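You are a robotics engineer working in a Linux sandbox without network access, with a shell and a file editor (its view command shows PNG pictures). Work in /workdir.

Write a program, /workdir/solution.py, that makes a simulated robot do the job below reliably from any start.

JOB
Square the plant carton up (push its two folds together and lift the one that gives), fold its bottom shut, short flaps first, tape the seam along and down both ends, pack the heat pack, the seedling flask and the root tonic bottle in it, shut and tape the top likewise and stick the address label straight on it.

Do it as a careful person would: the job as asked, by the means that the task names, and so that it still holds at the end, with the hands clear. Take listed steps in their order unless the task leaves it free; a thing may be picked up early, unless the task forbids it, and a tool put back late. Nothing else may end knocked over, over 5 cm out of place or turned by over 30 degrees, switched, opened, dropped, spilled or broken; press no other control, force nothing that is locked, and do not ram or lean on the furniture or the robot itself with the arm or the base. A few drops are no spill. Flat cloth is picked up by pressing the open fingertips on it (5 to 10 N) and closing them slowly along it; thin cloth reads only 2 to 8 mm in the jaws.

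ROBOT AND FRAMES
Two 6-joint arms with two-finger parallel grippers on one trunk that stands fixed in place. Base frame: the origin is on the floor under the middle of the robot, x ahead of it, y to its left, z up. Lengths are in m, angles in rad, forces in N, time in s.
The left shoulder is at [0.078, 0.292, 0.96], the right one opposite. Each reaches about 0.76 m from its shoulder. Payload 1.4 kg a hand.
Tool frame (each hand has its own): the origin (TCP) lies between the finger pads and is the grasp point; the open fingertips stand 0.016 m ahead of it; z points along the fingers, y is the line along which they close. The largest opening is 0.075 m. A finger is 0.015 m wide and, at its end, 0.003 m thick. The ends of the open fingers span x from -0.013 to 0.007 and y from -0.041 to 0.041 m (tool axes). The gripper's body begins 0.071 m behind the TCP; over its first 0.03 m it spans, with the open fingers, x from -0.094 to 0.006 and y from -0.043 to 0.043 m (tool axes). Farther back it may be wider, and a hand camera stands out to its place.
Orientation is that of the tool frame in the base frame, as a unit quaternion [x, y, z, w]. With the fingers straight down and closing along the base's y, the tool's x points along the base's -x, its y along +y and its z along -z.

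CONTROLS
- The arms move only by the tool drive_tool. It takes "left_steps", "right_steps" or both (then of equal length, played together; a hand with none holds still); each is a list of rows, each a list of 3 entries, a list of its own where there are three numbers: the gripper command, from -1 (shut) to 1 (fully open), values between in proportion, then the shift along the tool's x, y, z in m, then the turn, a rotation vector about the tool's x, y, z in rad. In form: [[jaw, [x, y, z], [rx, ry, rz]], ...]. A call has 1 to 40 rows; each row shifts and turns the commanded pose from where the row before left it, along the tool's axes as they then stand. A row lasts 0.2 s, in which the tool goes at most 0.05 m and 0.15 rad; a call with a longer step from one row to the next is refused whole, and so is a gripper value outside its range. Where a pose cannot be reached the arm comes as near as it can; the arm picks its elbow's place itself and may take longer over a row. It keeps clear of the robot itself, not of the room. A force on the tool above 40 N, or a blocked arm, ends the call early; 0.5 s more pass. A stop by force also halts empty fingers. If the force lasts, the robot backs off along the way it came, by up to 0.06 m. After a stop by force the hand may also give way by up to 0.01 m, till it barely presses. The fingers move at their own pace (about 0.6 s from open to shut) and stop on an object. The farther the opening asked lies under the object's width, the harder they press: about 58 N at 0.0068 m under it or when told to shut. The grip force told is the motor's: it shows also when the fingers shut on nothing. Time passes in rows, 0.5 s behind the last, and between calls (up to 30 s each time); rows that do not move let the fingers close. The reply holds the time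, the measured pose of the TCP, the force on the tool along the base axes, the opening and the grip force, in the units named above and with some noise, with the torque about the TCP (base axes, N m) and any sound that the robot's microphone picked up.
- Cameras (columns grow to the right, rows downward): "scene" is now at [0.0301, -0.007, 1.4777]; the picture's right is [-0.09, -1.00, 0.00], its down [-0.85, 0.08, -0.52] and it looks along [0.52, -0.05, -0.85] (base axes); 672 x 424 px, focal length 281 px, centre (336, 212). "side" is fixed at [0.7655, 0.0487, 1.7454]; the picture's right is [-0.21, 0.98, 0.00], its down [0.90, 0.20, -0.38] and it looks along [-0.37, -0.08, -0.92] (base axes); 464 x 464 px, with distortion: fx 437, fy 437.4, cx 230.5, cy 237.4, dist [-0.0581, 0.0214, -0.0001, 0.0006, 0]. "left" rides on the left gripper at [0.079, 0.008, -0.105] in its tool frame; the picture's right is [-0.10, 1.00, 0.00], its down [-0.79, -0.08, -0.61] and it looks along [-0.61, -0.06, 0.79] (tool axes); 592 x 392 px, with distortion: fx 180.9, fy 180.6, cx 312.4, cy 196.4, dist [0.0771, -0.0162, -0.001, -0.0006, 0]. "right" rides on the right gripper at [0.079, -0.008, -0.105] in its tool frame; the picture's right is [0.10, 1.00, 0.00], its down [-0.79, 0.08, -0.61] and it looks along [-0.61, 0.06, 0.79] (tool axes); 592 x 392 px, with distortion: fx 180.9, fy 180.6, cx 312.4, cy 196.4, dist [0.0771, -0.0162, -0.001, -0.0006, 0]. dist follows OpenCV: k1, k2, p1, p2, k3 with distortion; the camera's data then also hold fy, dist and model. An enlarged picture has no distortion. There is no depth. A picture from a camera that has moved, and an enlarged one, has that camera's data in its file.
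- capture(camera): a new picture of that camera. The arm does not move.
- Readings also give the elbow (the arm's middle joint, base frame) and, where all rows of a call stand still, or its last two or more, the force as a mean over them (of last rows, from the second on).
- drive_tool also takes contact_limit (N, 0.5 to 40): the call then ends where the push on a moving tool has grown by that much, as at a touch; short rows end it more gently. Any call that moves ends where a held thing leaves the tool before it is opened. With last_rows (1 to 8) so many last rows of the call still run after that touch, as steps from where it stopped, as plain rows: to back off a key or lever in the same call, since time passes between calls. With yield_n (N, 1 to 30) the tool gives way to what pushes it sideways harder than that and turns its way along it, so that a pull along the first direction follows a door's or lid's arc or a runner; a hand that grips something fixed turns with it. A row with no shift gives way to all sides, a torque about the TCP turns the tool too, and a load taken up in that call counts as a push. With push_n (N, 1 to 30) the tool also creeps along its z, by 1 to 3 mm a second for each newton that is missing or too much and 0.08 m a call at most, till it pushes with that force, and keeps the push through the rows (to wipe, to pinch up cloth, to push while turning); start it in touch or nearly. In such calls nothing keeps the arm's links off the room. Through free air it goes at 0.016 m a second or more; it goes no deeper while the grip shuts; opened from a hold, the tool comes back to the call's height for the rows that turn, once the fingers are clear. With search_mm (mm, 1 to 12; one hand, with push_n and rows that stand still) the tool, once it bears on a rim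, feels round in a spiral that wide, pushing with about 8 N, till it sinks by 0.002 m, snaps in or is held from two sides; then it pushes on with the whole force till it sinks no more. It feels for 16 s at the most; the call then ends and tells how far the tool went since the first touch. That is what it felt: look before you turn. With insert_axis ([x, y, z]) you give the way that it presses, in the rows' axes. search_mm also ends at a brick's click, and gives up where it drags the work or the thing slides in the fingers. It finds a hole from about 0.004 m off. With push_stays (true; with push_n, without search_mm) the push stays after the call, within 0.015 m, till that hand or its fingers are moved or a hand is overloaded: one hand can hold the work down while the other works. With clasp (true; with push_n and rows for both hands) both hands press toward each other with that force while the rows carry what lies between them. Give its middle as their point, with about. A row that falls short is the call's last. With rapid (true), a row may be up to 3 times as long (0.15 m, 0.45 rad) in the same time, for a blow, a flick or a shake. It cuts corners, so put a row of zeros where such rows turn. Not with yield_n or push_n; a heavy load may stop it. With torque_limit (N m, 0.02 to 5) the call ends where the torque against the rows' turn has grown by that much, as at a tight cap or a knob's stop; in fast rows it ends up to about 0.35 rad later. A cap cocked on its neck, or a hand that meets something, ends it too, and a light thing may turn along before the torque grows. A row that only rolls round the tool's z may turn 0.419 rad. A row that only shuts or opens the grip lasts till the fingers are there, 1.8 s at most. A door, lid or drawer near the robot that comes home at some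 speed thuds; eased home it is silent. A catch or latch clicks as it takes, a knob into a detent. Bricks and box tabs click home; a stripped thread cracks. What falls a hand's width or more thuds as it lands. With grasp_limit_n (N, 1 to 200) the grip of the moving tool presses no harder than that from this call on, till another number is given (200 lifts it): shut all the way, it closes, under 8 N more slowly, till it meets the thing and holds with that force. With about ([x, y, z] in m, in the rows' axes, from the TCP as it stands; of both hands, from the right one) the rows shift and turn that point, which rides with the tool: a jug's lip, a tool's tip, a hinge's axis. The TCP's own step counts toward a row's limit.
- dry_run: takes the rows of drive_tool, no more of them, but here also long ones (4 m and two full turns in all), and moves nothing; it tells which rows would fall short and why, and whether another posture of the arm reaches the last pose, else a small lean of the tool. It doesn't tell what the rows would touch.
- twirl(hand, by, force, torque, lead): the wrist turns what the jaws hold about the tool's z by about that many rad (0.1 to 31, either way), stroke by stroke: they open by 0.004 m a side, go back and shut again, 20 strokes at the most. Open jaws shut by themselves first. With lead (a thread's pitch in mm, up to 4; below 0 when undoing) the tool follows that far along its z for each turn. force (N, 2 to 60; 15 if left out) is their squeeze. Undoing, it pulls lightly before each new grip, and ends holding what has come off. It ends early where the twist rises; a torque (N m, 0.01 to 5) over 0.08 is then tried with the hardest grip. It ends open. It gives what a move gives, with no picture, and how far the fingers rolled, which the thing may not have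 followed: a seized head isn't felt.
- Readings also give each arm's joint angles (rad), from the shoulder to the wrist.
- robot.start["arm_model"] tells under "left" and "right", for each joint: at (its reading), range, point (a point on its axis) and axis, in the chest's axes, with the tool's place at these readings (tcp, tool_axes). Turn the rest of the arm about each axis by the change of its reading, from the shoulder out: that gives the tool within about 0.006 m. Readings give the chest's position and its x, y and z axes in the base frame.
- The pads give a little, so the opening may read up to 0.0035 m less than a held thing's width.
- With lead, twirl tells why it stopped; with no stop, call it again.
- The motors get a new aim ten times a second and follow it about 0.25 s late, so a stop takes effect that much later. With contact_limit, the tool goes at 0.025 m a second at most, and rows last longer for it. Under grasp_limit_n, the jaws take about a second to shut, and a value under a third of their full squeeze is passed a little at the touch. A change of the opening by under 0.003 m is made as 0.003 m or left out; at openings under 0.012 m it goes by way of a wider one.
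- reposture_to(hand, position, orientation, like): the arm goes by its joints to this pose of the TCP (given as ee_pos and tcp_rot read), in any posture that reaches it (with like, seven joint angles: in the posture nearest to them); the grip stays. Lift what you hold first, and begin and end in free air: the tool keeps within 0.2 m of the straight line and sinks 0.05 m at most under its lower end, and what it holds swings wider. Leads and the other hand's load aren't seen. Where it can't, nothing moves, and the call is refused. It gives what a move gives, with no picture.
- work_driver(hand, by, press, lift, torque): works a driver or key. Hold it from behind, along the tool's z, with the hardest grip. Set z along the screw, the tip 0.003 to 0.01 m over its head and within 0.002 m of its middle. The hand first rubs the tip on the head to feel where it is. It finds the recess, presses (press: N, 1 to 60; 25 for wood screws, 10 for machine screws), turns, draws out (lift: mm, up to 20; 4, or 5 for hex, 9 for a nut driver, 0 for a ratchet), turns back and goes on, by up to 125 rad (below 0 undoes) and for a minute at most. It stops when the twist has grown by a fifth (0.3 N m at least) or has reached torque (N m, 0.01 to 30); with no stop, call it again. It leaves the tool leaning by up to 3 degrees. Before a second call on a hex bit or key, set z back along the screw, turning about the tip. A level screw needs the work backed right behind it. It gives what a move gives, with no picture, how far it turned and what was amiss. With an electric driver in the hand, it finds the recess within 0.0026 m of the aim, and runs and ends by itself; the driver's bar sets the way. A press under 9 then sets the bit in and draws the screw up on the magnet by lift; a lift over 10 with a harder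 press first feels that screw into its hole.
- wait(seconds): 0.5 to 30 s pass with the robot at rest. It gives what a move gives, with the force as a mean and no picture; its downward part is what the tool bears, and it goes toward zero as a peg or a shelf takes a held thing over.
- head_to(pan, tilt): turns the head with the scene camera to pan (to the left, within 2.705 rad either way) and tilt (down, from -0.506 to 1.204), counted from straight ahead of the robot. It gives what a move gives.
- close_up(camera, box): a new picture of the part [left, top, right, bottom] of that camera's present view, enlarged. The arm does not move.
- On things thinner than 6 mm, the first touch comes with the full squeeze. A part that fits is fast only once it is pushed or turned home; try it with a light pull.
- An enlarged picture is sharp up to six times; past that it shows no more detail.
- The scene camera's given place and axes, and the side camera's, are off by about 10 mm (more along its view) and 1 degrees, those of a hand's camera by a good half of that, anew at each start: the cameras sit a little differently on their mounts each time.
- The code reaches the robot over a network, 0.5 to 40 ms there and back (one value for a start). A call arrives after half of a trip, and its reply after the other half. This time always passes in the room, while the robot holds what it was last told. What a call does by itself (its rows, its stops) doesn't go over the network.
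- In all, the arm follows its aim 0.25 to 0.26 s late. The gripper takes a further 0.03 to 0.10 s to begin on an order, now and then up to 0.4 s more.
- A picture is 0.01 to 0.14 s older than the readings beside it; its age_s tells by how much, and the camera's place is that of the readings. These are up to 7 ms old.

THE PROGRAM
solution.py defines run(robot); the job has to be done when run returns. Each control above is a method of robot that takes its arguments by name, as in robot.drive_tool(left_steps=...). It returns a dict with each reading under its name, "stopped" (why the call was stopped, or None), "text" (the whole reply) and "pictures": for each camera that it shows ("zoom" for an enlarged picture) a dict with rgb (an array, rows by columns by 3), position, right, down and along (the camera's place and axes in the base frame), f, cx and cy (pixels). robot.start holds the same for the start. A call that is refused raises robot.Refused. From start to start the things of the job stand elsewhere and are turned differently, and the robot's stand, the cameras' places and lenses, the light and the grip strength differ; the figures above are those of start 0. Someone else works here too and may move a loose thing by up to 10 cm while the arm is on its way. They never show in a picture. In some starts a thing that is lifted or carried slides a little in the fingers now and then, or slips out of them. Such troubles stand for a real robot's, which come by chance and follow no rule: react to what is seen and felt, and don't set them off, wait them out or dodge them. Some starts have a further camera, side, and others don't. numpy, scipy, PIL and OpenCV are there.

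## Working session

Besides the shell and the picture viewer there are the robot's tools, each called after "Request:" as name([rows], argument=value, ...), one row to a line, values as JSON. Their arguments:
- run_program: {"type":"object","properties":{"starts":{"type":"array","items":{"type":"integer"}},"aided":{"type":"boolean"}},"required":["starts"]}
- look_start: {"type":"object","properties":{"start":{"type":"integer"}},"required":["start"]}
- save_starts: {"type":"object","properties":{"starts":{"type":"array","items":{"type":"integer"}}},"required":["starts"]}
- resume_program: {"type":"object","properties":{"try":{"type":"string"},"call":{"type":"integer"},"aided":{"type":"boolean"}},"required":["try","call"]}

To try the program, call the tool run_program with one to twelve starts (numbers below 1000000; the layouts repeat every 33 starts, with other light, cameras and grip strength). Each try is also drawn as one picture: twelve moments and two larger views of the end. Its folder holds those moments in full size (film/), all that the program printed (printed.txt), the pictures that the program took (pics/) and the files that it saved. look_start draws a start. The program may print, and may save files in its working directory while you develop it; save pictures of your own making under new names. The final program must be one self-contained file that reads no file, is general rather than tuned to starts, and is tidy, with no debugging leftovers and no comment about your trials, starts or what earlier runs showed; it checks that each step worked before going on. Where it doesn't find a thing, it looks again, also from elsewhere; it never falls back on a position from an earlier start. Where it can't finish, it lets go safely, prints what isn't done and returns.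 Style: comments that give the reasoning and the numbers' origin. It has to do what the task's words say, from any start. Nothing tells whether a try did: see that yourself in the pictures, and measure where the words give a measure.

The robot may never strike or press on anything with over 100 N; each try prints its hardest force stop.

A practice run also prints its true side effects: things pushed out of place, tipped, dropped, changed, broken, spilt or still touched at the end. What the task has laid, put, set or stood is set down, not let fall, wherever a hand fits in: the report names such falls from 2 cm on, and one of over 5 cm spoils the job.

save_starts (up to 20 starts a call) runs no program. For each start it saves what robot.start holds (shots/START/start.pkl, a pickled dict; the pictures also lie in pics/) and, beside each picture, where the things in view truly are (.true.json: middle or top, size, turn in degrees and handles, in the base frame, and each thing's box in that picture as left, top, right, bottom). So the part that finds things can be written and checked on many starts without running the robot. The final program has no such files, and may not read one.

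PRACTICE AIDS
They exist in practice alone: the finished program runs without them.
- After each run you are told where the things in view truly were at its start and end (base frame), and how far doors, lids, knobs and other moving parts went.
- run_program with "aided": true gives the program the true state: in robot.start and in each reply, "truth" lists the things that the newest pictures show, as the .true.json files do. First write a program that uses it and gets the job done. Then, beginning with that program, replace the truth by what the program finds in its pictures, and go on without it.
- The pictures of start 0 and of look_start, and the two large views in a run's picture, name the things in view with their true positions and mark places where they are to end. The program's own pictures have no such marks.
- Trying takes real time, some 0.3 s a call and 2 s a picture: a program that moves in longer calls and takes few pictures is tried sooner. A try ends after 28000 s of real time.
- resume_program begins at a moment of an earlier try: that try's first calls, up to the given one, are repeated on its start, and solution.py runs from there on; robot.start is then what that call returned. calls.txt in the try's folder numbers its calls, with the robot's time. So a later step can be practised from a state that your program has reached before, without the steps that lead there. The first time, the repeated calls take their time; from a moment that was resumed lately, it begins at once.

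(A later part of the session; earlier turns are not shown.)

Request:
run_program(starts=[368,373,380,381,382,383,384,385,386,387,388,389], aided=false)

```text
start 368: the program ran to its end; ended at 1359 s after 800 calls; force stops 0; side effects: none; picture: runs/184_start368/film.png
truly, at the start (base frame, m): plant carton middle [0.412, 0.149, 0.742], turned -71.0 degrees; heat pack middle [0.619, 0.342, 0.751], turned 127.0 degrees; plant carton inside top [0.365, 0.132, 0.818], turned -71.0 degrees; seedling flask middle [0.362, 0.359, 0.779], turned 118.0 degrees; root tonic bottle middle [0.492, 0.364, 0.781], turned 79.0 degrees; address label middle [0.459, -0.228, 0.815], turned -71.0 degrees; plant carton back bottom flap middle [0.373, -0.024, 0.751], turned to 0.0 degrees (shut 90.0, open 0.0); plant carton front bottom flap middle [0.324, 0.117, 0.742], turned to 0.0 degrees (shut 90.0, open 0.0); plant carton left bottom flap middle [0.316, 0.152, 0.748], turned to 0.0 degrees (shut 90.0, open 0.0); plant carton back wall middle [0.462, 0.007, 0.751], turned to 178.0 degrees (shut 90.0, open 0.0); plant carton left wall middle [0.4, 0.182, 0.748], turned to 2.0 degrees (shut 90.0, open 0.0); plant carton left top flap middle [0.485, 0.211, 0.748], turned to 0.0 degrees (shut 90.0, open 0.0); label feeder middle [0.484, -0.22, 0.777], turned -71.0 degrees; plant carton front top flap middle [0.501, 0.18, 0.742], turned to 0.0 degrees (shut 90.0, open 0.0); plant carton back top flap middle [0.55, 0.038, 0.751], turned to 0.0 degrees (shut 90.0, open 0.0); green tape gun middle [0.549, 0.476, 0.769], turned 1.0 degrees
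truly, at the end (base frame, m): heat pack middle [0.376, 0.027, 0.758], turned 34.0 degrees; seedling flask middle [0.457, 0.017, 0.783], turned 157.0 degrees; root tonic bottle middle [0.428, 0.083, 0.784], turned 60.0 degrees; address label middle [0.416, 0.073, 0.855], turned -58.0 degrees; parts block middle [0.408, -0.72, 0.748], turned -90.0 degrees; level float middle [0.408, -0.763, 0.789], turned -90.0 degrees; pot deck middle [0.518, -0.495, 0.754], turned -2.0 degrees; level tube middle [0.408, -0.812, 0.78], turned -90.0 degrees; green tape gun middle [0.541, 0.473, 0.769], turned 2.0 degrees
truly, parts that move: plant carton back bottom flap turns from 90 (shut) to 0 (open) degrees: 0 at the start, -24.6 to 90.3 on the way, 90 at the end; plant carton front bottom flap turns from 90 (shut) to 0 (open) degrees: 0 at the start, -1.5 to 90.3 on the way, 90 at the end; plant carton left bottom flap turns from 90 (shut) to 0 (open) degrees: 0 at the start, 0 to 154.4 on the way, 89.7 at the end; plant carton back wall turns from 90 (shut) to 0 (open) degrees: 178 at the start, 45 to 178 on the way, 89.3 at the end; plant carton left wall turns from 90 (shut) to 0 (open) degrees: 2 at the start, 2 to 135 on the way, 90.7 at the end; plant carton left top flap turns from 90 (shut) to 0 (open) degrees: 0 at the start, -0.6 to 155.3 on the way, 92.1 at the end; plant carton front top flap turns from 90 (shut) to 0 (open) degrees: 0 at the start, -1.9 to 90.5 on the way, 90.4 at the end; plant carton back top flap turns from 90 (shut) to 0 (open) degrees: 0 at the start, -1.1 to 90.4 on the way, 90.4 at the end

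start 373: the program ran to its end; ended at 1399 s after 847 calls; force stops 0; side effects: none; picture: runs/184_start373/film.png
truly, at the start (base frame, m): heat pack middle [0.618, 0.335, 0.751], turned -30.0 degrees; plant carton inside top [0.417, 0.129, 0.818], turned -89.0 degrees; seedling flask middle [0.364, 0.305, 0.779], turned 88.0 degrees; root tonic bottle middle [0.471, 0.365, 0.781], turned -93.0 degrees; address label middle [0.493, -0.239, 0.815], turned -84.0 degrees; plant carton back bottom flap middle [0.376, -0.022, 0.751], turned to 0.0 degrees (shut 90.0, open 0.0); plant carton left bottom flap middle [0.376, 0.163, 0.748], turned to 0.0 degrees (shut 90.0, open 0.0); plant carton front bottom flap middle [0.373, 0.128, 0.742], turned to 0.0 degrees (shut 90.0, open 0.0); plant carton left wall middle [0.466, 0.165, 0.748], turned to 2.0 degrees (shut 90.0, open 0.0); plant carton back wall middle [0.47, -0.02, 0.751], turned to 178.0 degrees (shut 90.0, open 0.0); plant carton left top flap middle [0.556, 0.167, 0.748], turned to 0.0 degrees (shut 90.0, open 0.0); plant carton back top flap middle [0.564, -0.018, 0.751], turned to 0.0 degrees (shut 90.0, open 0.0); plant carton front top flap middle [0.561, 0.132, 0.742], turned to 0.0 degrees (shut 90.0, open 0.0); label feeder middle [0.519, -0.236, 0.777], turned -84.0 degrees; green tape gun middle [0.531, 0.478, 0.769], turned 0.0 degrees
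truly, at the end (base frame, m): heat pack middle [0.391, 0.036, 0.758], turned -145.0 degrees; plant carton inside top [0.453, 0.05, 0.748], turned -148.0 degrees; seedling flask middle [0.477, 0.023, 0.783], turned -76.0 degrees; root tonic bottle middle [0.44, 0.095, 0.784], turned -121.0 degrees; address label middle [0.438, 0.083, 0.855], turned -59.0 degrees; parts block middle [0.408, -0.72, 0.748], turned -90.0 degrees; level float middle [0.408, -0.763, 0.789], turned -90.0 degrees; pot deck middle [0.518, -0.495, 0.754], turned -2.0 degrees; level tube middle [0.408, -0.812, 0.78], turned -90.0 degrees; green tape gun middle [0.527, 0.476, 0.769], turned 0.0 degrees
truly, parts that move: plant carton back bottom flap turns from 90 (shut) to 0 (open) degrees: 0 at the start, -23.5 to 90.3 on the way, 90 at the end; plant carton left bottom flap turns from 90 (shut) to 0 (open) degrees: 0 at the start, 0 to 154.1 on the way, 89.7 at the end; plant carton front bottom flap turns from 90 (shut) to 0 (open) degrees: 0 at the start, -0.9 to 90.4 on the way, 90 at the end; plant carton left wall turns from 90 (shut) to 0 (open) degrees: 2 at the start, 2 to 135 on the way, 91.7 at the end; plant carton back wall turns from 90 (shut) to 0 (open) degrees: 178 at the start, 45 to 178 on the way, 88.3 at the end; plant carton left top flap turns from 90 (shut) to 0 (open) degrees: 0 at the start, -0.3 to 151.3 on the way, 90.8 at the end; plant carton back top flap turns from 90 (shut) to 0 (open) degrees: 0 at the start, -1.5 to 90.4 on the way, 90.3 at the end; plant carton front top flap turns from 90 (shut) to 0 (open) degrees: 0 at the start, -1.8 to 90.4 on the way, 90.4 at the end

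start 380: the program ran to its end; ended at 1301 s after 789 calls; force stops 0; side effects: none; picture: runs/184_start380/film.png
truly, at the start (base frame, m): plant carton middle [0.467, 0.049, 0.742], turned -86.0 degrees; heat pack middle [0.593, 0.217, 0.751], turned 60.0 degrees; plant carton inside top [0.418, 0.046, 0.818], turned -86.0 degrees; seedling flask middle [0.442, 0.234, 0.779], turned 173.0 degrees; root tonic bottle middle [0.711, 0.214, 0.781], turned 143.0 degrees; address label middle [0.585, -0.263, 0.815], turned -128.0 degrees; plant carton back bottom flap middle [0.383, -0.106, 0.751], turned to 0.0 degrees (shut 90.0, open 0.0); plant carton back wall middle [0.477, -0.1, 0.751], turned to 178.0 degrees (shut 90.0, open 0.0); plant carton left bottom flap middle [0.375, 0.079, 0.748], turned to 0.0 degrees (shut 90.0, open 0.0); plant carton front bottom flap middle [0.374, 0.044, 0.742], turned to 0.0 degrees (shut 90.0, open 0.0); plant carton left wall middle [0.465, 0.085, 0.748], turned to 2.0 degrees (shut 90.0, open 0.0); green tape gun middle [0.517, 0.37, 0.769], turned 1.0 degrees; plant carton back top flap middle [0.57, -0.094, 0.751], turned to 0.0 degrees (shut 90.0, open 0.0); plant carton left top flap middle [0.555, 0.09, 0.748], turned to 0.0 degrees (shut 90.0, open 0.0); plant carton front top flap middle [0.561, 0.055, 0.742], turned to 0.0 degrees (shut 90.0, open 0.0); label feeder middle [0.605, -0.279, 0.777], turned -128.0 degrees
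truly, at the end (base frame, m): heat pack middle [0.375, 0.007, 0.758], turned -140.0 degrees; plant carton inside top [0.433, 0.031, 0.748], turned -144.0 degrees; seedling flask middle [0.458, 0.003, 0.783], turned -49.0 degrees; root tonic bottle middle [0.42, 0.071, 0.784], turned 5.0 degrees; address label middle [0.414, 0.06, 0.855], turned -54.0 degrees; pot deck middle [0.518, -0.595, 0.754], turned -2.0 degrees; parts block middle [0.408, -0.82, 0.748], turned -90.0 degrees; green tape gun middle [0.514, 0.369, 0.769], turned 1.0 degrees; level float middle [0.408, -0.863, 0.789], turned -90.0 degrees
truly, parts that move: plant carton back bottom flap turns from 90 (shut) to 0 (open) degrees: 0 at the start, -19.7 to 90.4 on the way, 90 at the end; plant carton back wall turns from 90 (shut) to 0 (open) degrees: 178 at the start, 45 to 178 on the way, 89.7 at the end; plant carton left bottom flap turns from 90 (shut) to 0 (open) degrees: 0 at the start, 0 to 155.3 on the way, 89.7 at the end; plant carton front bottom flap turns from 90 (shut) to 0 (open) degrees: 0 at the start, -0.1 to 90.4 on the way, 90 at the end; plant carton left wall turns from 90 (shut) to 0 (open) degrees: 2 at the start, 2 to 135 on the way, 90.3 at the end; plant carton back top flap turns from 90 (shut) to 0 (open) degrees: 0 at the start, -0.8 to 90.5 on the way, 90.5 at the end; plant carton left top flap turns from 90 (shut) to 0 (open) degrees: 0 at the start, -0.4 to 156.4 on the way, 93 at the end; plant carton front top flap turns from 90 (shut) to 0 (open) degrees: 0 at the start, -2.2 to 90.5 on the way, 90.5 at the end

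start 381: the program ran to its end; ended at 1526 s after 947 calls; force stops 0; side effects: none; picture: runs/184_start381/film.png
truly, at the start (base frame, m): heat pack middle [0.587, 0.308, 0.751], turned -7.0 degrees; plant carton inside top [0.426, 0.137, 0.818], turned -100.0 degrees; seedling flask middle [0.386, 0.306, 0.779], turned 151.0 degrees; root tonic bottle middle [0.68, 0.108, 0.781], turned -26.0 degrees; address label middle [0.424, -0.217, 0.815], turned -93.0 degrees; plant carton left bottom flap middle [0.392, 0.179, 0.748], turned to 0.0 degrees (shut 90.0, open 0.0); plant carton front bottom flap middle [0.382, 0.146, 0.742], turned to 0.0 degrees (shut 90.0, open 0.0); plant carton left wall middle [0.481, 0.163, 0.748], turned to 2.0 degrees (shut 90.0, open 0.0); label feeder middle [0.45, -0.219, 0.777], turned -93.0 degrees; plant carton back bottom flap middle [0.355, -0.002, 0.751], turned to 0.0 degrees (shut 90.0, open 0.0); green tape gun middle [0.499, 0.428, 0.769], turned -2.0 degrees; pot deck middle [0.518, -0.545, 0.754], turned -2.0 degrees; plant carton left top flap middle [0.569, 0.147, 0.748], turned to 0.0 degrees (shut 90.0, open 0.0); plant carton right bottom flap middle [0.352, -0.037, 0.744], turned to -0.0 degrees (shut 90.0, open 0.0); plant carton front top flap middle [0.567, 0.111, 0.742], turned to 0.0 degrees (shut 90.0, open 0.0); plant carton back wall middle [0.447, -0.019, 0.751], turned to 178.0 degrees (shut 90.0, open 0.0)
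truly, at the end (base frame, m): heat pack middle [0.4, 0.034, 0.758], turned -150.0 degrees; plant carton inside top [0.464, 0.053, 0.748], turned -150.0 degrees; seedling flask middle [0.489, 0.024, 0.783], turned -65.0 degrees; root tonic bottle middle [0.458, 0.094, 0.784], turned -53.0 degrees; address label middle [0.445, 0.087, 0.855], turned -60.0 degrees; pot deck middle [0.518, -0.545, 0.754], turned -2.0 degrees; green tape gun middle [0.494, 0.427, 0.769], turned -2.0 degrees; parts block middle [0.408, -0.77, 0.748], turned -90.0 degrees; level float middle [0.408, -0.813, 0.789], turned -90.0 degrees; level tube middle [0.408, -0.862, 0.78], turned -90.0 degrees; label feeder middle [0.45, -0.219, 0.777], turned -93.0 degrees
truly, parts that move: plant carton left bottom flap turns from 90 (shut) to 0 (open) degrees: 0 at the start, 0 to 153.4 on the way, 89.7 at the end; plant carton front bottom flap turns from 90 (shut) to 0 (open) degrees: 0 at the start, -1.4 to 90.3 on the way, 90 at the end; plant carton left wall turns from 90 (shut) to 0 (open) degrees: 2 at the start, 2 to 135 on the way, 89.8 at the end; plant carton back bottom flap turns from 90 (shut) to 0 (open) degrees: 0 at the start, -21.4 to 90.3 on the way, 90 at the end; plant carton left top flap turns from 90 (shut) to 0 (open) degrees: 0 at the start, -1.5 to 152.5 on the way, 90 at the end; plant carton right bottom flap turns from 90 (shut) to 0 (open) degrees: -0 at the start, -1 to 139.8 on the way, 89.7 at the end; plant carton front top flap turns from 90 (shut) to 0 (open) degrees: 0 at the start, -1.2 to 90.3 on the way, 90.3 at the end; plant carton back wall turns from 90 (shut) to 0 (open) degrees: 178 at the start, 45 to 178 on the way, 90.2 at the end

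start 382: the program ran to its end; ended at 1501 s after 874 calls; force stops 0; side effects: none; picture: runs/184_start382/film.png
truly, at the start (base frame, m): plant carton middle [0.465, 0.071, 0.742], turned -64.0 degrees; heat pack middle [0.67, 0.244, 0.751], turned 172.0 degrees; plant carton inside top [0.42, 0.05, 0.818], turned -64.0 degrees; seedling flask middle [0.406, 0.246, 0.779], turned -122.0 degrees; root tonic bottle middle [0.659, 0.073, 0.781], turned 149.0 degrees; address label middle [0.57, -0.317, 0.815], turned -108.0 degrees; plant carton front bottom flap middle [0.38, 0.031, 0.742], turned to 0.0 degrees (shut 90.0, open 0.0); plant carton back bottom flap middle [0.445, -0.105, 0.751], turned to 0.0 degrees (shut 90.0, open 0.0); plant carton left bottom flap middle [0.369, 0.064, 0.748], turned to 0.0 degrees (shut 90.0, open 0.0); plant carton left wall middle [0.45, 0.103, 0.748], turned to 2.0 degrees (shut 90.0, open 0.0); plant carton back wall middle [0.53, -0.064, 0.751], turned to 178.0 degrees (shut 90.0, open 0.0); plant carton left top flap middle [0.531, 0.141, 0.748], turned to 0.0 degrees (shut 90.0, open 0.0); plant carton front top flap middle [0.55, 0.111, 0.742], turned to 0.0 degrees (shut 90.0, open 0.0); green tape gun middle [0.486, 0.378, 0.769], turned -1.0 degrees; plant carton back top flap middle [0.614, -0.024, 0.751], turned to 0.0 degrees (shut 90.0, open 0.0)
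truly, at the end (base frame, m): heat pack middle [0.394, 0.032, 0.758], turned 35.0 degrees; plant carton inside top [0.452, 0.05, 0.748], turned -149.0 degrees; root tonic bottle middle [0.445, 0.091, 0.784], turned 130.0 degrees; address label middle [0.437, 0.085, 0.855], turned -59.0 degrees; pot deck middle [0.518, -0.595, 0.754], turned -2.0 degrees; green tape gun middle [0.481, 0.376, 0.769], turned 0.0 degrees; parts block middle [0.408, -0.82, 0.748], turned -90.0 degrees; level float middle [0.408, -0.863, 0.789], turned -90.0 degrees
truly, parts that move: plant carton front bottom flap turns from 90 (shut) to 0 (open) degrees: 0 at the start, -0.3 to 90.4 on the way, 90 at the end; plant carton back bottom flap turns from 90 (shut) to 0 (open) degrees: 0 at the start, -16.7 to 90.5 on the way, 90 at the end; plant carton left bottom flap turns from 90 (shut) to 0 (open) degrees: 0 at the start, 0 to 158.4 on the way, 92.1 at the end; plant carton left wall turns from 90 (shut) to 0 (open) degrees: 2 at the start, 2 to 135 on the way, 91.3 at the end; plant carton back wall turns from 90 (shut) to 0 (open) degrees: 178 at the start, 45 to 178 on the way, 88.7 at the end; plant carton left top flap turns from 90 (shut) to 0 (open) degrees: 0 at the start, -0.6 to 157 on the way, 92.5 at the end; plant carton front top flap turns from 90 (shut) to 0 (open) degrees: 0 at the start, -1.6 to 90.5 on the way, 90.4 at the end; plant carton back top flap turns from 90 (shut) to 0 (open) degrees: 0 at the start, -1.2 to 90.4 on the way, 90.4 at the end

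start 383: the program ran to its end; ended at 1297 s after 753 calls; force stops 0; side effects: none; picture: runs/184_start383/film.png
truly, at the start (base frame, m): plant carton middle [0.391, 0.063, 0.742], turned -90.0 degrees; heat pack middle [0.524, 0.239, 0.751], turned 78.0 degrees; plant carton inside top [0.342, 0.063, 0.818], turned -90.0 degrees; seedling flask middle [0.342, 0.248, 0.779], turned -91.0 degrees; root tonic bottle middle [0.406, 0.241, 0.781], turned -82.0 degrees; address label middle [0.468, -0.282, 0.815], turned -112.0 degrees; plant carton back bottom flap middle [0.297, -0.087, 0.751], turned to 0.0 degrees (shut 90.0, open 0.0); plant carton back wall middle [0.391, -0.087, 0.751], turned to 178.0 degrees (shut 90.0, open 0.0); plant carton front bottom flap middle [0.297, 0.063, 0.742], turned to 0.0 degrees (shut 90.0, open 0.0); plant carton left bottom flap middle [0.301, 0.098, 0.748], turned to 0.0 degrees (shut 90.0, open 0.0); plant carton left wall middle [0.391, 0.098, 0.748], turned to 2.0 degrees (shut 90.0, open 0.0); plant carton back top flap middle [0.485, -0.087, 0.751], turned to 0.0 degrees (shut 90.0, open 0.0); green tape gun middle [0.475, 0.378, 0.769], turned 1.0 degrees; plant carton left top flap middle [0.481, 0.098, 0.748], turned to 0.0 degrees (shut 90.0, open 0.0); plant carton front top flap middle [0.485, 0.063, 0.742], turned to 0.0 degrees (shut 90.0, open 0.0); label feeder middle [0.492, -0.292, 0.777], turned -112.0 degrees
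truly, at the end (base frame, m): heat pack middle [0.378, 0.018, 0.758], turned -141.0 degrees; seedling flask middle [0.458, 0.011, 0.783], turned 58.0 degrees; root tonic bottle middle [0.423, 0.075, 0.784], turned 155.0 degrees; address label middle [0.42, 0.068, 0.855], turned -56.0 degrees; pot deck middle [0.468, -0.595, 0.754], turned -2.0 degrees; green tape gun middle [0.471, 0.376, 0.769], turned 1.0 degrees; parts block middle [0.358, -0.82, 0.748], turned -90.0 degrees; label feeder middle [0.492, -0.291, 0.777], turned -112.0 degrees; folded green t-shirt middle [0.605, 0.661, 0.769], turned -89.0 degrees; folded green t-shirt middle [0.613, 0.652, 0.749], turned -91.0 degrees
truly, parts that move: plant carton back bottom flap turns from 90 (shut) to 0 (open) degrees: 0 at the start, -23.6 to 90.4 on the way, 90 at the end; plant carton back wall turns from 90 (shut) to 0 (open) degrees: 178 at the start, 45 to 178 on the way, 89.9 at the end; plant carton front bottom flap turns from 90 (shut) to 0 (open) degrees: 0 at the start, -1.4 to 90.4 on the way, 90 at the end; plant carton left bottom flap turns from 90 (shut) to 0 (open) degrees: 0 at the start, 0 to 155.9 on the way, 89.7 at the end; plant carton left wall turns from 90 (shut) to 0 (open) degrees: 2 at the start, 2 to 135 on the way, 90.1 at the end; plant carton back top flap turns from 90 (shut) to 0 (open) degrees: 0 at the start, -1.6 to 90.5 on the way, 90.4 at the end; plant carton left top flap turns from 90 (shut) to 0 (open) degrees: 0 at the start, -0.6 to 156.9 on the way, 92 at the end; plant carton front top flap turns from 90 (shut) to 0 (open) degrees: 0 at the start, -1.2 to 90.4 on the way, 90.4 at the end

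start 384: the program ran to its end; ended at 1401 s after 831 calls; force stops 0; side effects: none; picture: runs/184_start384/film.png
truly, at the start (base frame, m): heat pack middle [0.561, 0.28, 0.751], turned 15.0 degrees; plant carton inside top [0.377, 0.105, 0.818], turned -93.0 degrees; seedling flask middle [0.337, 0.271, 0.779], turned -28.0 degrees; root tonic bottle middle [0.646, 0.189, 0.781], turned 62.0 degrees; address label middle [0.425, -0.255, 0.815], turned -82.0 degrees; plant carton back bottom flap middle [0.326, -0.043, 0.751], turned to 0.0 degrees (shut 90.0, open 0.0); plant carton left bottom flap middle [0.338, 0.142, 0.748], turned to 0.0 degrees (shut 90.0, open 0.0); plant carton back wall middle [0.419, -0.047, 0.751], turned to 178.0 degrees (shut 90.0, open 0.0); plant carton front bottom flap middle [0.333, 0.107, 0.742], turned to 0.0 degrees (shut 90.0, open 0.0); plant carton left wall middle [0.428, 0.138, 0.748], turned to 2.0 degrees (shut 90.0, open 0.0); label feeder middle [0.451, -0.251, 0.777], turned -82.0 degrees; plant carton back top flap middle [0.513, -0.051, 0.751], turned to 0.0 degrees (shut 90.0, open 0.0); plant carton left top flap middle [0.518, 0.134, 0.748], turned to 0.0 degrees (shut 90.0, open 0.0); green tape gun middle [0.5, 0.416, 0.769], turned -5.0 degrees; plant carton front top flap middle [0.52, 0.098, 0.742], turned to 0.0 degrees (shut 90.0, open 0.0)
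truly, at the end (base frame, m): heat pack middle [0.391, 0.036, 0.758], turned -149.0 degrees; plant carton inside top [0.459, 0.047, 0.748], turned -148.0 degrees; seedling flask middle [0.479, 0.019, 0.783], turned 115.0 degrees; root tonic bottle middle [0.45, 0.088, 0.784], turned -23.0 degrees; address label middle [0.442, 0.079, 0.855], turned -59.0 degrees; pot deck middle [0.468, -0.545, 0.754], turned -2.0 degrees; parts block middle [0.358, -0.77, 0.748], turned -90.0 degrees; level float middle [0.358, -0.813, 0.789], turned -90.0 degrees; green tape gun middle [0.492, 0.417, 0.769], turned -3.0 degrees; level tube middle [0.358, -0.862, 0.78], turned -90.0 degrees; label feeder middle [0.451, -0.251, 0.777], turned -82.0 degrees; folded green t-shirt middle [0.605, 0.711, 0.769], turned -89.0 degrees; watering trough middle [0.538, -0.79, 0.771], turned -90.0 degrees
truly, parts that move: plant carton back bottom flap turns from 90 (shut) to 0 (open) degrees: 0 at the start, -23 to 90.4 on the way, 90 at the end; plant carton left bottom flap turns from 90 (shut) to 0 (open) degrees: 0 at the start, 0 to 154.8 on the way, 89.7 at the end; plant carton back wall turns from 90 (shut) to 0 (open) degrees: 178 at the start, 45 to 178 on the way, 89.4 at the end; plant carton front bottom flap turns from 90 (shut) to 0 (open) degrees: 0 at the start, -0.5 to 90.4 on the way, 90 at the end; plant carton left wall turns from 90 (shut) to 0 (open) degrees: 2 at the start, 2 to 135 on the way, 90.6 at the end; plant carton back top flap turns from 90 (shut) to 0 (open) degrees: 0 at the start, -2 to 90.4 on the way, 90.4 at the end; plant carton left top flap turns from 90 (shut) to 0 (open) degrees: 0 at the start, -0.8 to 153.5 on the way, 91.6 at the end; plant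 carton front top flap turns from 90 (shut) to 0 (open) degrees: 0 at the start, -1.8 to 90.5 on the way, 90.4 at the end

start 385: the program ran to its end; ended at 1352 s after 796 calls; force stops 0; side effects: none; picture: runs/184_start385/film.png
truly, at the start (base frame, m): heat pack middle [0.542, 0.188, 0.751], turned 112.0 degrees; plant carton inside top [0.426, 0.02, 0.818], turned -90.0 degrees; seedling flask middle [0.333, 0.211, 0.779], turned 162.0 degrees; root tonic bottle middle [0.64, 0.088, 0.781], turned -117.0 degrees; address label middle [0.513, -0.36, 0.815], turned -90.0 degrees; plant carton back bottom flap middle [0.382, -0.13, 0.751], turned to 0.0 degrees (shut 90.0, open 0.0); plant carton front bottom flap middle [0.382, 0.02, 0.742], turned to 0.0 degrees (shut 90.0, open 0.0); plant carton left bottom flap middle [0.386, 0.055, 0.748], turned to 0.0 degrees (shut 90.0, open 0.0); plant carton back wall middle [0.476, -0.13, 0.751], turned to 178.0 degrees (shut 90.0, open 0.0); plant carton left wall middle [0.476, 0.055, 0.748], turned to 2.0 degrees (shut 90.0, open 0.0); green tape gun middle [0.507, 0.329, 0.769], turned 2.0 degrees; plant carton left top flap middle [0.566, 0.055, 0.748], turned to 0.0 degrees (shut 90.0, open 0.0); plant carton back top flap middle [0.57, -0.13, 0.751], turned to 0.0 degrees (shut 90.0, open 0.0); plant carton front top flap middle [0.57, 0.02, 0.742], turned to 0.0 degrees (shut 90.0, open 0.0)
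truly, at the end (base frame, m): heat pack middle [0.389, 0.027, 0.758], turned 33.0 degrees; plant carton inside top [0.452, 0.041, 0.748], turned -148.0 degrees; root tonic bottle middle [0.446, 0.082, 0.784], turned -138.0 degrees; address label middle [0.435, 0.073, 0.855], turned -59.0 degrees; pot deck middle [0.518, -0.645, 0.754], turned -2.0 degrees; label feeder middle [0.539, -0.36, 0.777], turned -90.0 degrees; green tape gun middle [0.505, 0.33, 0.769], turned 3.0 degrees; parts block middle [0.408, -0.87, 0.748], turned -90.0 degrees
truly, parts that move: plant carton back bottom flap turns from 90 (shut) to 0 (open) degrees: 0 at the start, -20.9 to 90.4 on the way, 90 at the end; plant carton front bottom flap turns from 90 (shut) to 0 (open) degrees: 0 at the start, -1.1 to 90.5 on the way, 90 at the end; plant carton left bottom flap turns from 90 (shut) to 0 (open) degrees: 0 at the start, 0 to 154.7 on the way, 89.7 at the end; plant carton back wall turns from 90 (shut) to 0 (open) degrees: 178 at the start, 45 to 178 on the way, 89.4 at the end; plant carton left wall turns from 90 (shut) to 0 (open) degrees: 2 at the start, 2 to 135 on the way, 90.6 at the end; plant carton left top flap turns from 90 (shut) to 0 (open) degrees: 0 at the start, -0.9 to 156.5 on the way, 91.7 at the end; plant carton back top flap turns from 90 (shut) to 0 (open) degrees: 0 at the start, -1.1 to 90.4 on the way, 90.4 at the end; plant carton front top flap turns from 90 (shut) to 0 (open) degrees: 0 at the start, -1.6 to 90.4 on the way, 90.4 at the end

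start 386: the program ran to its end; ended at 1322 s after 787 calls; force stops 0; side effects: none; picture: runs/184_start386/film.png
truly, at the start (base frame, m): plant carton middle [0.487, 0.065, 0.742], turned -85.0 degrees; heat pack middle [0.562, 0.251, 0.751], turned 17.0 degrees; plant carton inside top [0.438, 0.061, 0.818], turned -85.0 degrees; seedling flask middle [0.372, 0.216, 0.779], turned -14.0 degrees; root tonic bottle middle [0.669, 0.003, 0.781], turned 116.0 degrees; address label middle [0.629, -0.327, 0.815], turned -76.0 degrees; plant carton back bottom flap middle [0.407, -0.092, 0.751], turned to 0.0 degrees (shut 90.0, open 0.0); plant carton left bottom flap middle [0.394, 0.092, 0.748], turned to 0.0 degrees (shut 90.0, open 0.0); plant carton front bottom flap middle [0.394, 0.057, 0.742], turned to 0.0 degrees (shut 90.0, open 0.0); plant carton left wall middle [0.484, 0.1, 0.748], turned to 2.0 degrees (shut 90.0, open 0.0); plant carton back wall middle [0.5, -0.084, 0.751], turned to 178.0 degrees (shut 90.0, open 0.0); green tape gun middle [0.541, 0.371, 0.769], turned 1.0 degrees; plant carton left top flap middle [0.574, 0.108, 0.748], turned to 0.0 degrees (shut 90.0, open 0.0); plant carton front top flap middle [0.581, 0.073, 0.742], turned to 0.0 degrees (shut 90.0, open 0.0); plant carton back top flap middle [0.594, -0.076, 0.751], turned to 0.0 degrees (shut 90.0, open 0.0)
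truly, at the end (base frame, m): heat pack middle [0.401, 0.033, 0.758], turned -150.0 degrees; plant carton inside top [0.464, 0.045, 0.748], turned -151.0 degrees; seedling flask middle [0.484, 0.011, 0.783], turned 126.0 degrees; root tonic bottle middle [0.451, 0.084, 0.784], turned 102.0 degrees; address label middle [0.444, 0.074, 0.855], turned -62.0 degrees; pot deck middle [0.518, -0.595, 0.754], turned -2.0 degrees; parts block middle [0.408, -0.82, 0.748], turned -90.0 degrees; level float middle [0.408, -0.863, 0.789], turned -90.0 degrees; green tape gun middle [0.537, 0.371, 0.769], turned 1.0 degrees
truly, parts that move: plant carton back bottom flap turns from 90 (shut) to 0 (open) degrees: 0 at the start, -19.4 to 90.3 on the way, 90 at the end; plant carton left bottom flap turns from 90 (shut) to 0 (open) degrees: 0 at the start, 0 to 152.9 on the way, 89.7 at the end; plant carton front bottom flap turns from 90 (shut) to 0 (open) degrees: 0 at the start, -0.3 to 90.3 on the way, 90 at the end; plant carton left wall turns from 90 (shut) to 0 (open) degrees: 2 at the start, 2 to 135 on the way, 89.5 at the end; plant carton back wall turns from 90 (shut) to 0 (open) degrees: 178 at the start, 45 to 178 on the way, 90.5 at the end; plant carton left top flap turns from 90 (shut) to 0 (open) degrees: 0 at the start, -0.3 to 153.3 on the way, 91.5 at the end; plant carton front top flap turns from 90 (shut) to 0 (open) degrees: 0 at the start, -1.7 to 90.4 on the way, 90.3 at the end; plant carton back top flap turns from 90 (shut) to 0 (open) degrees: 0 at the start, -0.5 to 90.4 on the way, 90.4 at the end

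start 387: the program ran to its end; ended at 1331 s after 803 calls; force stops 0; side effects: none; picture: runs/184_start387/film.png
truly, at the start (base frame, m): heat pack middle [0.432, 0.24, 0.751], turned 87.0 degrees; plant carton inside top [0.426, 0.07, 0.818], turned -90.0 degrees; seedling flask middle [0.645, 0.077, 0.779], turned -20.0 degrees; root tonic bottle middle [0.366, 0.274, 0.781], turned 168.0 degrees; address label middle [0.513, -0.31, 0.815], turned -90.0 degrees; plant carton back bottom flap middle [0.382, -0.08, 0.751], turned to 0.0 degrees (shut 90.0, open 0.0); plant carton left bottom flap middle [0.386, 0.105, 0.748], turned to 0.0 degrees (shut 90.0, open 0.0); plant carton front bottom flap middle [0.382, 0.07, 0.742], turned to 0.0 degrees (shut 90.0, open 0.0); plant carton left wall middle [0.476, 0.105, 0.748], turned to 2.0 degrees (shut 90.0, open 0.0); plant carton back wall middle [0.476, -0.08, 0.751], turned to 178.0 degrees (shut 90.0, open 0.0); green tape gun middle [0.507, 0.379, 0.769], turned 2.0 degrees; plant carton left top flap middle [0.566, 0.105, 0.748], turned to 0.0 degrees (shut 90.0, open 0.0); plant carton front top flap middle [0.57, 0.07, 0.742], turned to 0.0 degrees (shut 90.0, open 0.0); plant carton back top flap middle [0.57, -0.08, 0.751], turned to 0.0 degrees (shut 90.0, open 0.0); label feeder middle [0.539, -0.31, 0.777], turned -90.0 degrees
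truly, at the end (base frame, m): heat pack middle [0.404, 0.025, 0.758], turned -145.0 degrees; plant carton inside top [0.466, 0.041, 0.748], turned -147.0 degrees; seedling flask middle [0.493, 0.016, 0.783], turned 60.0 degrees; root tonic bottle middle [0.463, 0.079, 0.784], turned 135.0 degrees; address label middle [0.45, 0.074, 0.855], turned -57.0 degrees; pot deck middle [0.518, -0.595, 0.754], turned -2.0 degrees; green tape gun middle [0.496, 0.376, 0.769], turned 4.0 degrees; parts block middle [0.408, -0.82, 0.748], turned -90.0 degrees; level float middle [0.408, -0.863, 0.789], turned -90.0 degrees; label feeder middle [0.539, -0.31, 0.777], turned -90.0 degrees
truly, parts that move: plant carton back bottom flap turns from 90 (shut) to 0 (open) degrees: 0 at the start, -20.4 to 90.4 on the way, 90 at the end; plant carton left bottom flap turns from 90 (shut) to 0 (open) degrees: 0 at the start, 0 to 156.4 on the way, 89.7 at the end; plant carton front bottom flap turns from 90 (shut) to 0 (open) degrees: 0 at the start, -0.4 to 90.4 on the way, 90 at the end; plant carton left wall turns from 90 (shut) to 0 (open) degrees: 2 at the start, 2 to 135 on the way, 91.3 at the end; plant carton back wall turns from 90 (shut) to 0 (open) degrees: 178 at the start, 45 to 178 on the way, 88.7 at the end; plant carton left top flap turns from 90 (shut) to 0 (open) degrees: 0 at the start, -1.1 to 157.6 on the way, 94.5 at the end; plant carton front top flap turns from 90 (shut) to 0 (open) degrees: 0 at the start, -2.7 to 90.6 on the way, 90.5 at the end; plant carton back top flap turns from 90 (shut) to 0 (open) degrees: 0 at the start, -0.6 to 90.5 on the way, 90.5 at the end

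start 388: the program ran to its end; ended at 1577 s after 958 calls; force stops 0; side effects: none; picture: runs/184_start388/film.png
truly, at the start (base frame, m): heat pack middle [0.469, 0.209, 0.751], turned 2.0 degrees; plant carton inside top [0.374, -0.005, 0.818], turned -99.0 degrees; seedling flask middle [0.316, 0.219, 0.779], turned 47.0 degrees; root tonic bottle middle [0.596, 0.102, 0.781], turned 114.0 degrees; address label middle [0.391, -0.371, 0.815], turned -112.0 degrees; plant carton back bottom flap middle [0.307, -0.146, 0.751], turned to 0.0 degrees (shut 90.0, open 0.0); plant carton back wall middle [0.399, -0.161, 0.751], turned to 178.0 degrees (shut 90.0, open 0.0); plant carton front bottom flap middle [0.331, 0.002, 0.742], turned to 0.0 degrees (shut 90.0, open 0.0); plant carton left bottom flap middle [0.34, 0.036, 0.748], turned to 0.0 degrees (shut 90.0, open 0.0); plant carton left wall middle [0.429, 0.022, 0.748], turned to 2.0 degrees (shut 90.0, open 0.0); plant carton back top flap middle [0.492, -0.176, 0.751], turned to 0.0 degrees (shut 90.0, open 0.0); plant carton front top flap middle [0.516, -0.028, 0.742], turned to 0.0 degrees (shut 90.0, open 0.0); plant carton left top flap middle [0.518, 0.007, 0.748], turned to 0.0 degrees (shut 90.0, open 0.0); label feeder middle [0.415, -0.381, 0.777], turned -112.0 degrees; green tape gun middle [0.534, 0.327, 0.769], turned 1.0 degrees
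truly, at the end (base frame, m): plant carton middle [0.483, -0.019, 0.797], turned -151.0 degrees; heat pack middle [0.388, 0.036, 0.758], turned -147.0 degrees; seedling flask middle [0.463, 0.021, 0.783], turned 170.0 degrees; root tonic bottle middle [0.432, 0.087, 0.784], turned -118.0 degrees; address label middle [0.432, 0.081, 0.855], turned -62.0 degrees; label feeder middle [0.415, -0.381, 0.777], turned -112.0 degrees; pot deck middle [0.468, -0.645, 0.754], turned -2.0 degrees; folded green t-shirt middle [0.605, 0.611, 0.769], turned -89.0 degrees; parts block middle [0.358, -0.87, 0.748], turned -90.0 degrees; folded green t-shirt middle [0.613, 0.602, 0.749], turned -91.0 degrees; green tape gun middle [0.528, 0.324, 0.769], turned 3.0 degrees; level float middle [0.358, -0.913, 0.789], turned -90.0 degrees
truly, parts that move: plant carton back bottom flap turns from 90 (shut) to 0 (open) degrees: 0 at the start, -23.3 to 90.5 on the way, 90 at the end; plant carton back wall turns from 90 (shut) to 0 (open) degrees: 178 at the start, 45 to 178 on the way, 88.5 at the end; plant carton front bottom flap turns from 90 (shut) to 0 (open) degrees: 0 at the start, -0.8 to 90.5 on the way, 90 at the end; plant carton left bottom flap turns from 90 (shut) to 0 (open) degrees: 0 at the start, 0 to 156.5 on the way, 90.1 at the end; plant carton left wall turns from 90 (shut) to 0 (open) degrees: 2 at the start, 2 to 135 on the way, 91.5 at the end; plant carton back top flap turns from 90 (shut) to 0 (open) degrees: 0 at the start, -0.6 to 90.5 on the way, 90.4 at the end; plant carton front top flap turns from 90 (shut) to 0 (open) degrees: 0 at the start, -1.7 to 90.4 on the way, 90.4 at the end; plant carton left top flap turns from 90 (shut) to 0 (open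) degrees: 0 at the start, -0.3 to 156.6 on the way, 93.1 at the end

start 389: the program ran to its end; ended at 478 s after 340 calls; force stops 0; side effects: mo carton left bottom is still touched; mo carton back bottom is still touched; picture: runs/184_start389/film.png
truly, at the start (base frame, m): plant carton middle [0.456, 0.162, 0.742], turned -89.0 degrees; heat pack middle [0.633, 0.326, 0.751], turned 66.0 degrees; plant carton inside top [0.407, 0.161, 0.818], turned -89.0 degrees; seedling flask middle [0.474, 0.358, 0.779], turned 77.0 degrees; root tonic bottle middle [0.645, 0.145, 0.781], turned 169.0 degrees; address label middle [0.643, -0.194, 0.815], turned -104.0 degrees; plant carton back bottom flap middle [0.366, 0.01, 0.751], turned to 0.0 degrees (shut 90.0, open 0.0); plant carton left bottom flap middle [0.366, 0.195, 0.748], turned to 0.0 degrees (shut 90.0, open 0.0); plant carton front bottom flap middle [0.363, 0.16, 0.742], turned to 0.0 degrees (shut 90.0, open 0.0); plant carton left wall middle [0.456, 0.197, 0.748], turned to 2.0 degrees (shut 90.0, open 0.0); plant carton back wall middle [0.459, 0.012, 0.751], turned to 178.0 degrees (shut 90.0, open 0.0); plant carton left top flap middle [0.546, 0.199, 0.748], turned to 0.0 degrees (shut 90.0, open 0.0); plant carton front top flap middle [0.55, 0.164, 0.742], turned to 0.0 degrees (shut 90.0, open 0.0); green tape gun middle [0.547, 0.481, 0.769], turned 1.0 degrees; plant carton back top flap middle [0.553, 0.014, 0.751], turned to 0.0 degrees (shut 90.0, open 0.0)
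truly, at the end (base frame, m): plant carton middle [0.359, 0.554, 0.824], turned -68.0 degrees; heat pack middle [0.59, 0.488, 0.751], turned 21.0 degrees; plant carton inside top [0.336, 0.506, 0.898], turned -68.0 degrees; seedling flask middle [0.339, 0.564, 0.779], turned 84.0 degrees; root tonic bottle middle [0.441, 0.552, 0.759], turned -167.0 degrees; address label middle [0.643, -0.194, 0.815], turned -104.0 degrees; plant carton left bottom flap middle [0.267, 0.569, 0.942], turned to -5.9 degrees (shut 90.0, open 0.0); plant carton left wall middle [0.348, 0.604, 0.93], turned to 73.7 degrees (shut 90.0, open 0.0); plant carton back bottom flap middle [0.332, 0.426, 0.954], turned to -9.0 degrees (shut 90.0, open 0.0); plant carton front bottom flap middle [0.275, 0.514, 0.835], turned to 0.5 degrees (shut 90.0, open 0.0); plant carton back wall middle [0.414, 0.468, 0.938], turned to 106.3 degrees (shut 90.0, open 0.0); plant carton left top flap middle [0.429, 0.643, 0.919], turned to 0.0 degrees (shut 90.0, open 0.0); plant carton right bottom flap middle [0.344, 0.379, 0.842], turned to -0.8 degrees (shut 90.0, open 0.0); plant carton back top flap middle [0.499, 0.508, 0.927], turned to 0.0 degrees (shut 90.0, open 0.0); plant carton right wall middle [0.425, 0.418, 0.832], turned to 73.7 degrees (shut 90.0, open 0.0); plant carton front top flap middle [0.443, 0.594, 0.814], turned to 0.6 degrees (shut 90.0, open 0.0)
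truly, parts that move: plant carton back bottom flap turns from 90 (shut) to 0 (open) degrees: 0 at the start, -21.3 to 0.5 on the way, -9 at the end; plant carton left bottom flap turns from 90 (shut) to 0 (open) degrees: 0 at the start, -6.1 to 0.6 on the way, -5.9 at the end; plant carton front bottom flap turns from 90 (shut) to 0 (open) degrees: 0 at the start, -0.1 to 2.2 on the way, 0.5 at the end; plant carton left wall turns from 90 (shut) to 0 (open) degrees: 2 at the start, 2 to 135 on the way, 73.7 at the end; plant carton back wall turns from 90 (shut) to 0 (open) degrees: 178 at the start, 45 to 178 on the way, 106.3 at the end; plant carton left top flap turns from 90 (shut) to 0 (open) degrees: 0 at the start, 0 to 0 on the way, 0 at the end; plant carton front top flap turns from 90 (shut) to 0 (open) degrees: 0 at the start, 0 to 0.6 on the way, 0.6 at the end; plant carton back top flap turns from 90 (shut) to 0 (open) degrees: 0 at the start, 0 to 0 on the way, 0 at the end
Stopped, as the flat carton is not to be seen. Not done: square the carton up; stand it bottom up; fold the bottom's short flaps in; crease the bottom's far flap; crease the bottom's near flap; shut and tape the bottom; tip it on end; stand it upright; pack the heat pack; pack the flask; pack the bottle; fold the top's short flaps in; crease the top's far flap; crease the top's near flap; shut and tape the top; put the tape gun back; stick the label on; press it down.
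```

```bash
cd /workdir; cmp solution.py final_v6.py && echo same; for d in runs/184_*; do echo -n "$(basename $d):$(wc -c < $d/printed.txt) "; done; echo; ./ends2 184 2; cp /tmp/a.png /tmp/ends184.png; python3 seq.py 184; cp /tmp/a.png /tmp/seq184.png; cat seq.py | head -30
```

```text
same
184_start368:0 184_start373:0 184_start380:0 184_start381:0 184_start382:0 184_start383:0 184_start384:0 184_start385:0 184_start386:0 184_start387:0 184_start388:0 184_start389:473 
368 88:0.38,0.46 119:0.37,0.39 146:0.24,0.37 175:0.54,0.47 388:0.29,0.69 413:0.19,0.08x1 558:0.45,0.46 586:0.46,0.41 608:0.29,0.49 709:0.29,0.69 734:0.22,0.08x1 800:0.13,0.79
373 86:0.36,0.46 114:0.35,0.36 141:0.51,0.40x1 148:0.51,0.40x1 178:0.25,0.30 399:0.30,0.69 429:0.19,0.08x1 573:0.43,0.44 596:0.40,0.54 621:0.32,0.50 720:0.30,0.69 743:0.30,0.70x3 768:0.29,0.69x3 789:0.22,0.08x1 852:0.11,0.77
380 90:0.36,0.35 115:0.33,0.23 140:0.51,0.10 170:0.57,0.23 382:0.31,0.60 410:0.20,0.07x1 538:0.45,0.33 561:0.30,0.38 586:0.50,0.30 688:0.31,0.60 717:0.23,0.07x1 786:0.15,0.69
381 88:0.33,0.44 113:0.45,0.34 142:0.27,0.33 175:0.55,0.16 454:0.28,0.66 480:T 648:0.42,0.43 673:0.32,0.47 703:0.39,0.46 796:0.28,0.66 854:0.22,0.08x1 947:0.12,0.77
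382 90:0.33,0.36 116:0.30,0.23 150:0.53,0.26 178:0.53,0.12 459:0.31,0.60 485:0.20,0.06x1 615:0.41,0.31 635:0.40,0.31 663:0.31,0.38 688:0.37,0.39 778:0.31,0.60 805:0.22,0.07x1 874:0.14,0.69
383 90:0.32,0.36 116:0.23,0.25 141:0.30,0.23 170:0.49,0.11 370:0.26,0.60 399:0.20,0.08x1 531:0.43,0.36 554:0.31,0.40 576:0.45,0.31 668:0.26,0.60 693:0.22,0.07x1 760:0.09,0.68
384 90:0.33,0.42 119:0.42,0.25 136:0.22,0.28 159:0.33,0.28 189:0.51,0.23 417:0.25,0.64 442:0.20,0.07x1 595:0.43,0.40 621:0.31,0.43 644:0.42,0.36 735:0.25,0.63 763:0.22,0.07x1 827:0.08,0.71
385 88:0.34,0.31 115:0.21,0.22 144:0.49,0.31 171:0.51,0.15 380:0.29,0.56 410:0.18,0.07x1 555:0.43,0.33 581:0.30,0.35 603:0.39,0.34 694:0.29,0.56 723:0.20,0.06x1 789:0.13,0.66
386 89:0.38,0.35 114:0.43,0.21 145:0.26,0.22 175:0.53,0.06 376:0.30,0.61 402:0.20,0.07x1 548:0.42,0.36 578:0.30,0.39 599:0.39,0.40x1 606:0.39,0.40x1 699:0.31,0.61 723:0.22,0.08x1 792:0.14,0.69
387 90:0.34,0.37 114:0.33,0.36 142:0.25,0.29 168:0.41,0.10 190:0.51,0.14x1 193:T 202:0.52,0.14x1 419:0.29,0.61 445:T 570:0.45,0.38 592:0.46,0.32 612:0.32,0.41 704:0.29,0.61 732:0.23,0.07x1 799:0.13,0.70
388 89:0.38,0.31 116:0.21,0.23 135:0.36,0.21 161:0.49,0.16x1 168:0.49,0.17x1 448:0.26,0.55 473:0.20,0.07x1 600:0.42,0.33 628:0.31,0.30 652:0.39,0.37 674:0.38,0.35 701:0.49,0.34 724:0.24,0.45 745:0.35,0.36 846:0.27,0.55 866:0.27,0.56x3 891:0.22,0.08x1 956:0.09,0.64
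389 90:0.38,0.47 115:0.35,0.36 138:0.41,0.31 169:0.55,0.20 203:0.52,0.19
import sys,glob,os,json,cv2,numpy as np
ims=[]
for d in sorted(glob.glob('/workdir/runs/%03d_start*'%int(sys.argv[1]))):
    num=lambda f:int(os.path.basename(f).split('_')[0])
    z=sorted(glob.glob(d+'/pics/*_zoom.png'),key=num)
    allp=sorted(map(num,glob.glob(d+'/pics/*.png')))
    L=sorted(glob.glob(d+'/pics/*_left.json'),key=num)
    out=[]
    for f in L:
        j=json.load(open(f));p=np.array(j['position']);a=np.array(j['along'])
        if num(f)<45: continue
        q=p+a*(0.77-p[2])/a[2] if a[2]<-0.2 else None
        tag='T' if p[1]<0.2 and p[2]>1.0 and a[2]>-0.5 else '%.2f,%.2f'%(p[0],p[1])
        if out and num(f)-out[-1][0]<=6 and tag!='T': out[-1]=(num(f),out[-1][1],out[-1][2]+1)
        else: out.append((num(f),tag,1))
    print(d[-3:],' '.join('%d:%s%s'%(n,t,'' if k==2 or t=='T' else 'x%d'%k) for n,t,k in out))
    gaps=[b for a,b in zip(z,z[1:]) if num(b)-num(a)>=52]
    im=cv2.imread(gaps[0]);h,w=im.shape[:2];im=cv2.resize(im,(340,340*h//w),interpolation=cv2.INTER_AREA)
    t=np.zeros((215,340,3),np.uint8);t[:min(215,im.shape[0])]=im[:215]
    cv2.putText(t,'%s %s'%(d[-3:],[num(g) for g in gaps]),(3,14),0,0.5,(0,255,255),1);ims.append(t)
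cv2.imwrite('/tmp/a.png',np.vstack([np.hstack(ims[i:i+4]) for i in range(0,len(ims),4)]))Traceback (most recent call last):
  File "/workdir/seq.py", line 18, in <module>
    im=cv2.imread(gaps[0]);h,w=im.shape[:2];im=cv2.resize(im,(340,340*h//w),interpolation=cv2.INTER_AREA)
                  ~~~~^^^
IndexError: list index out of range
```

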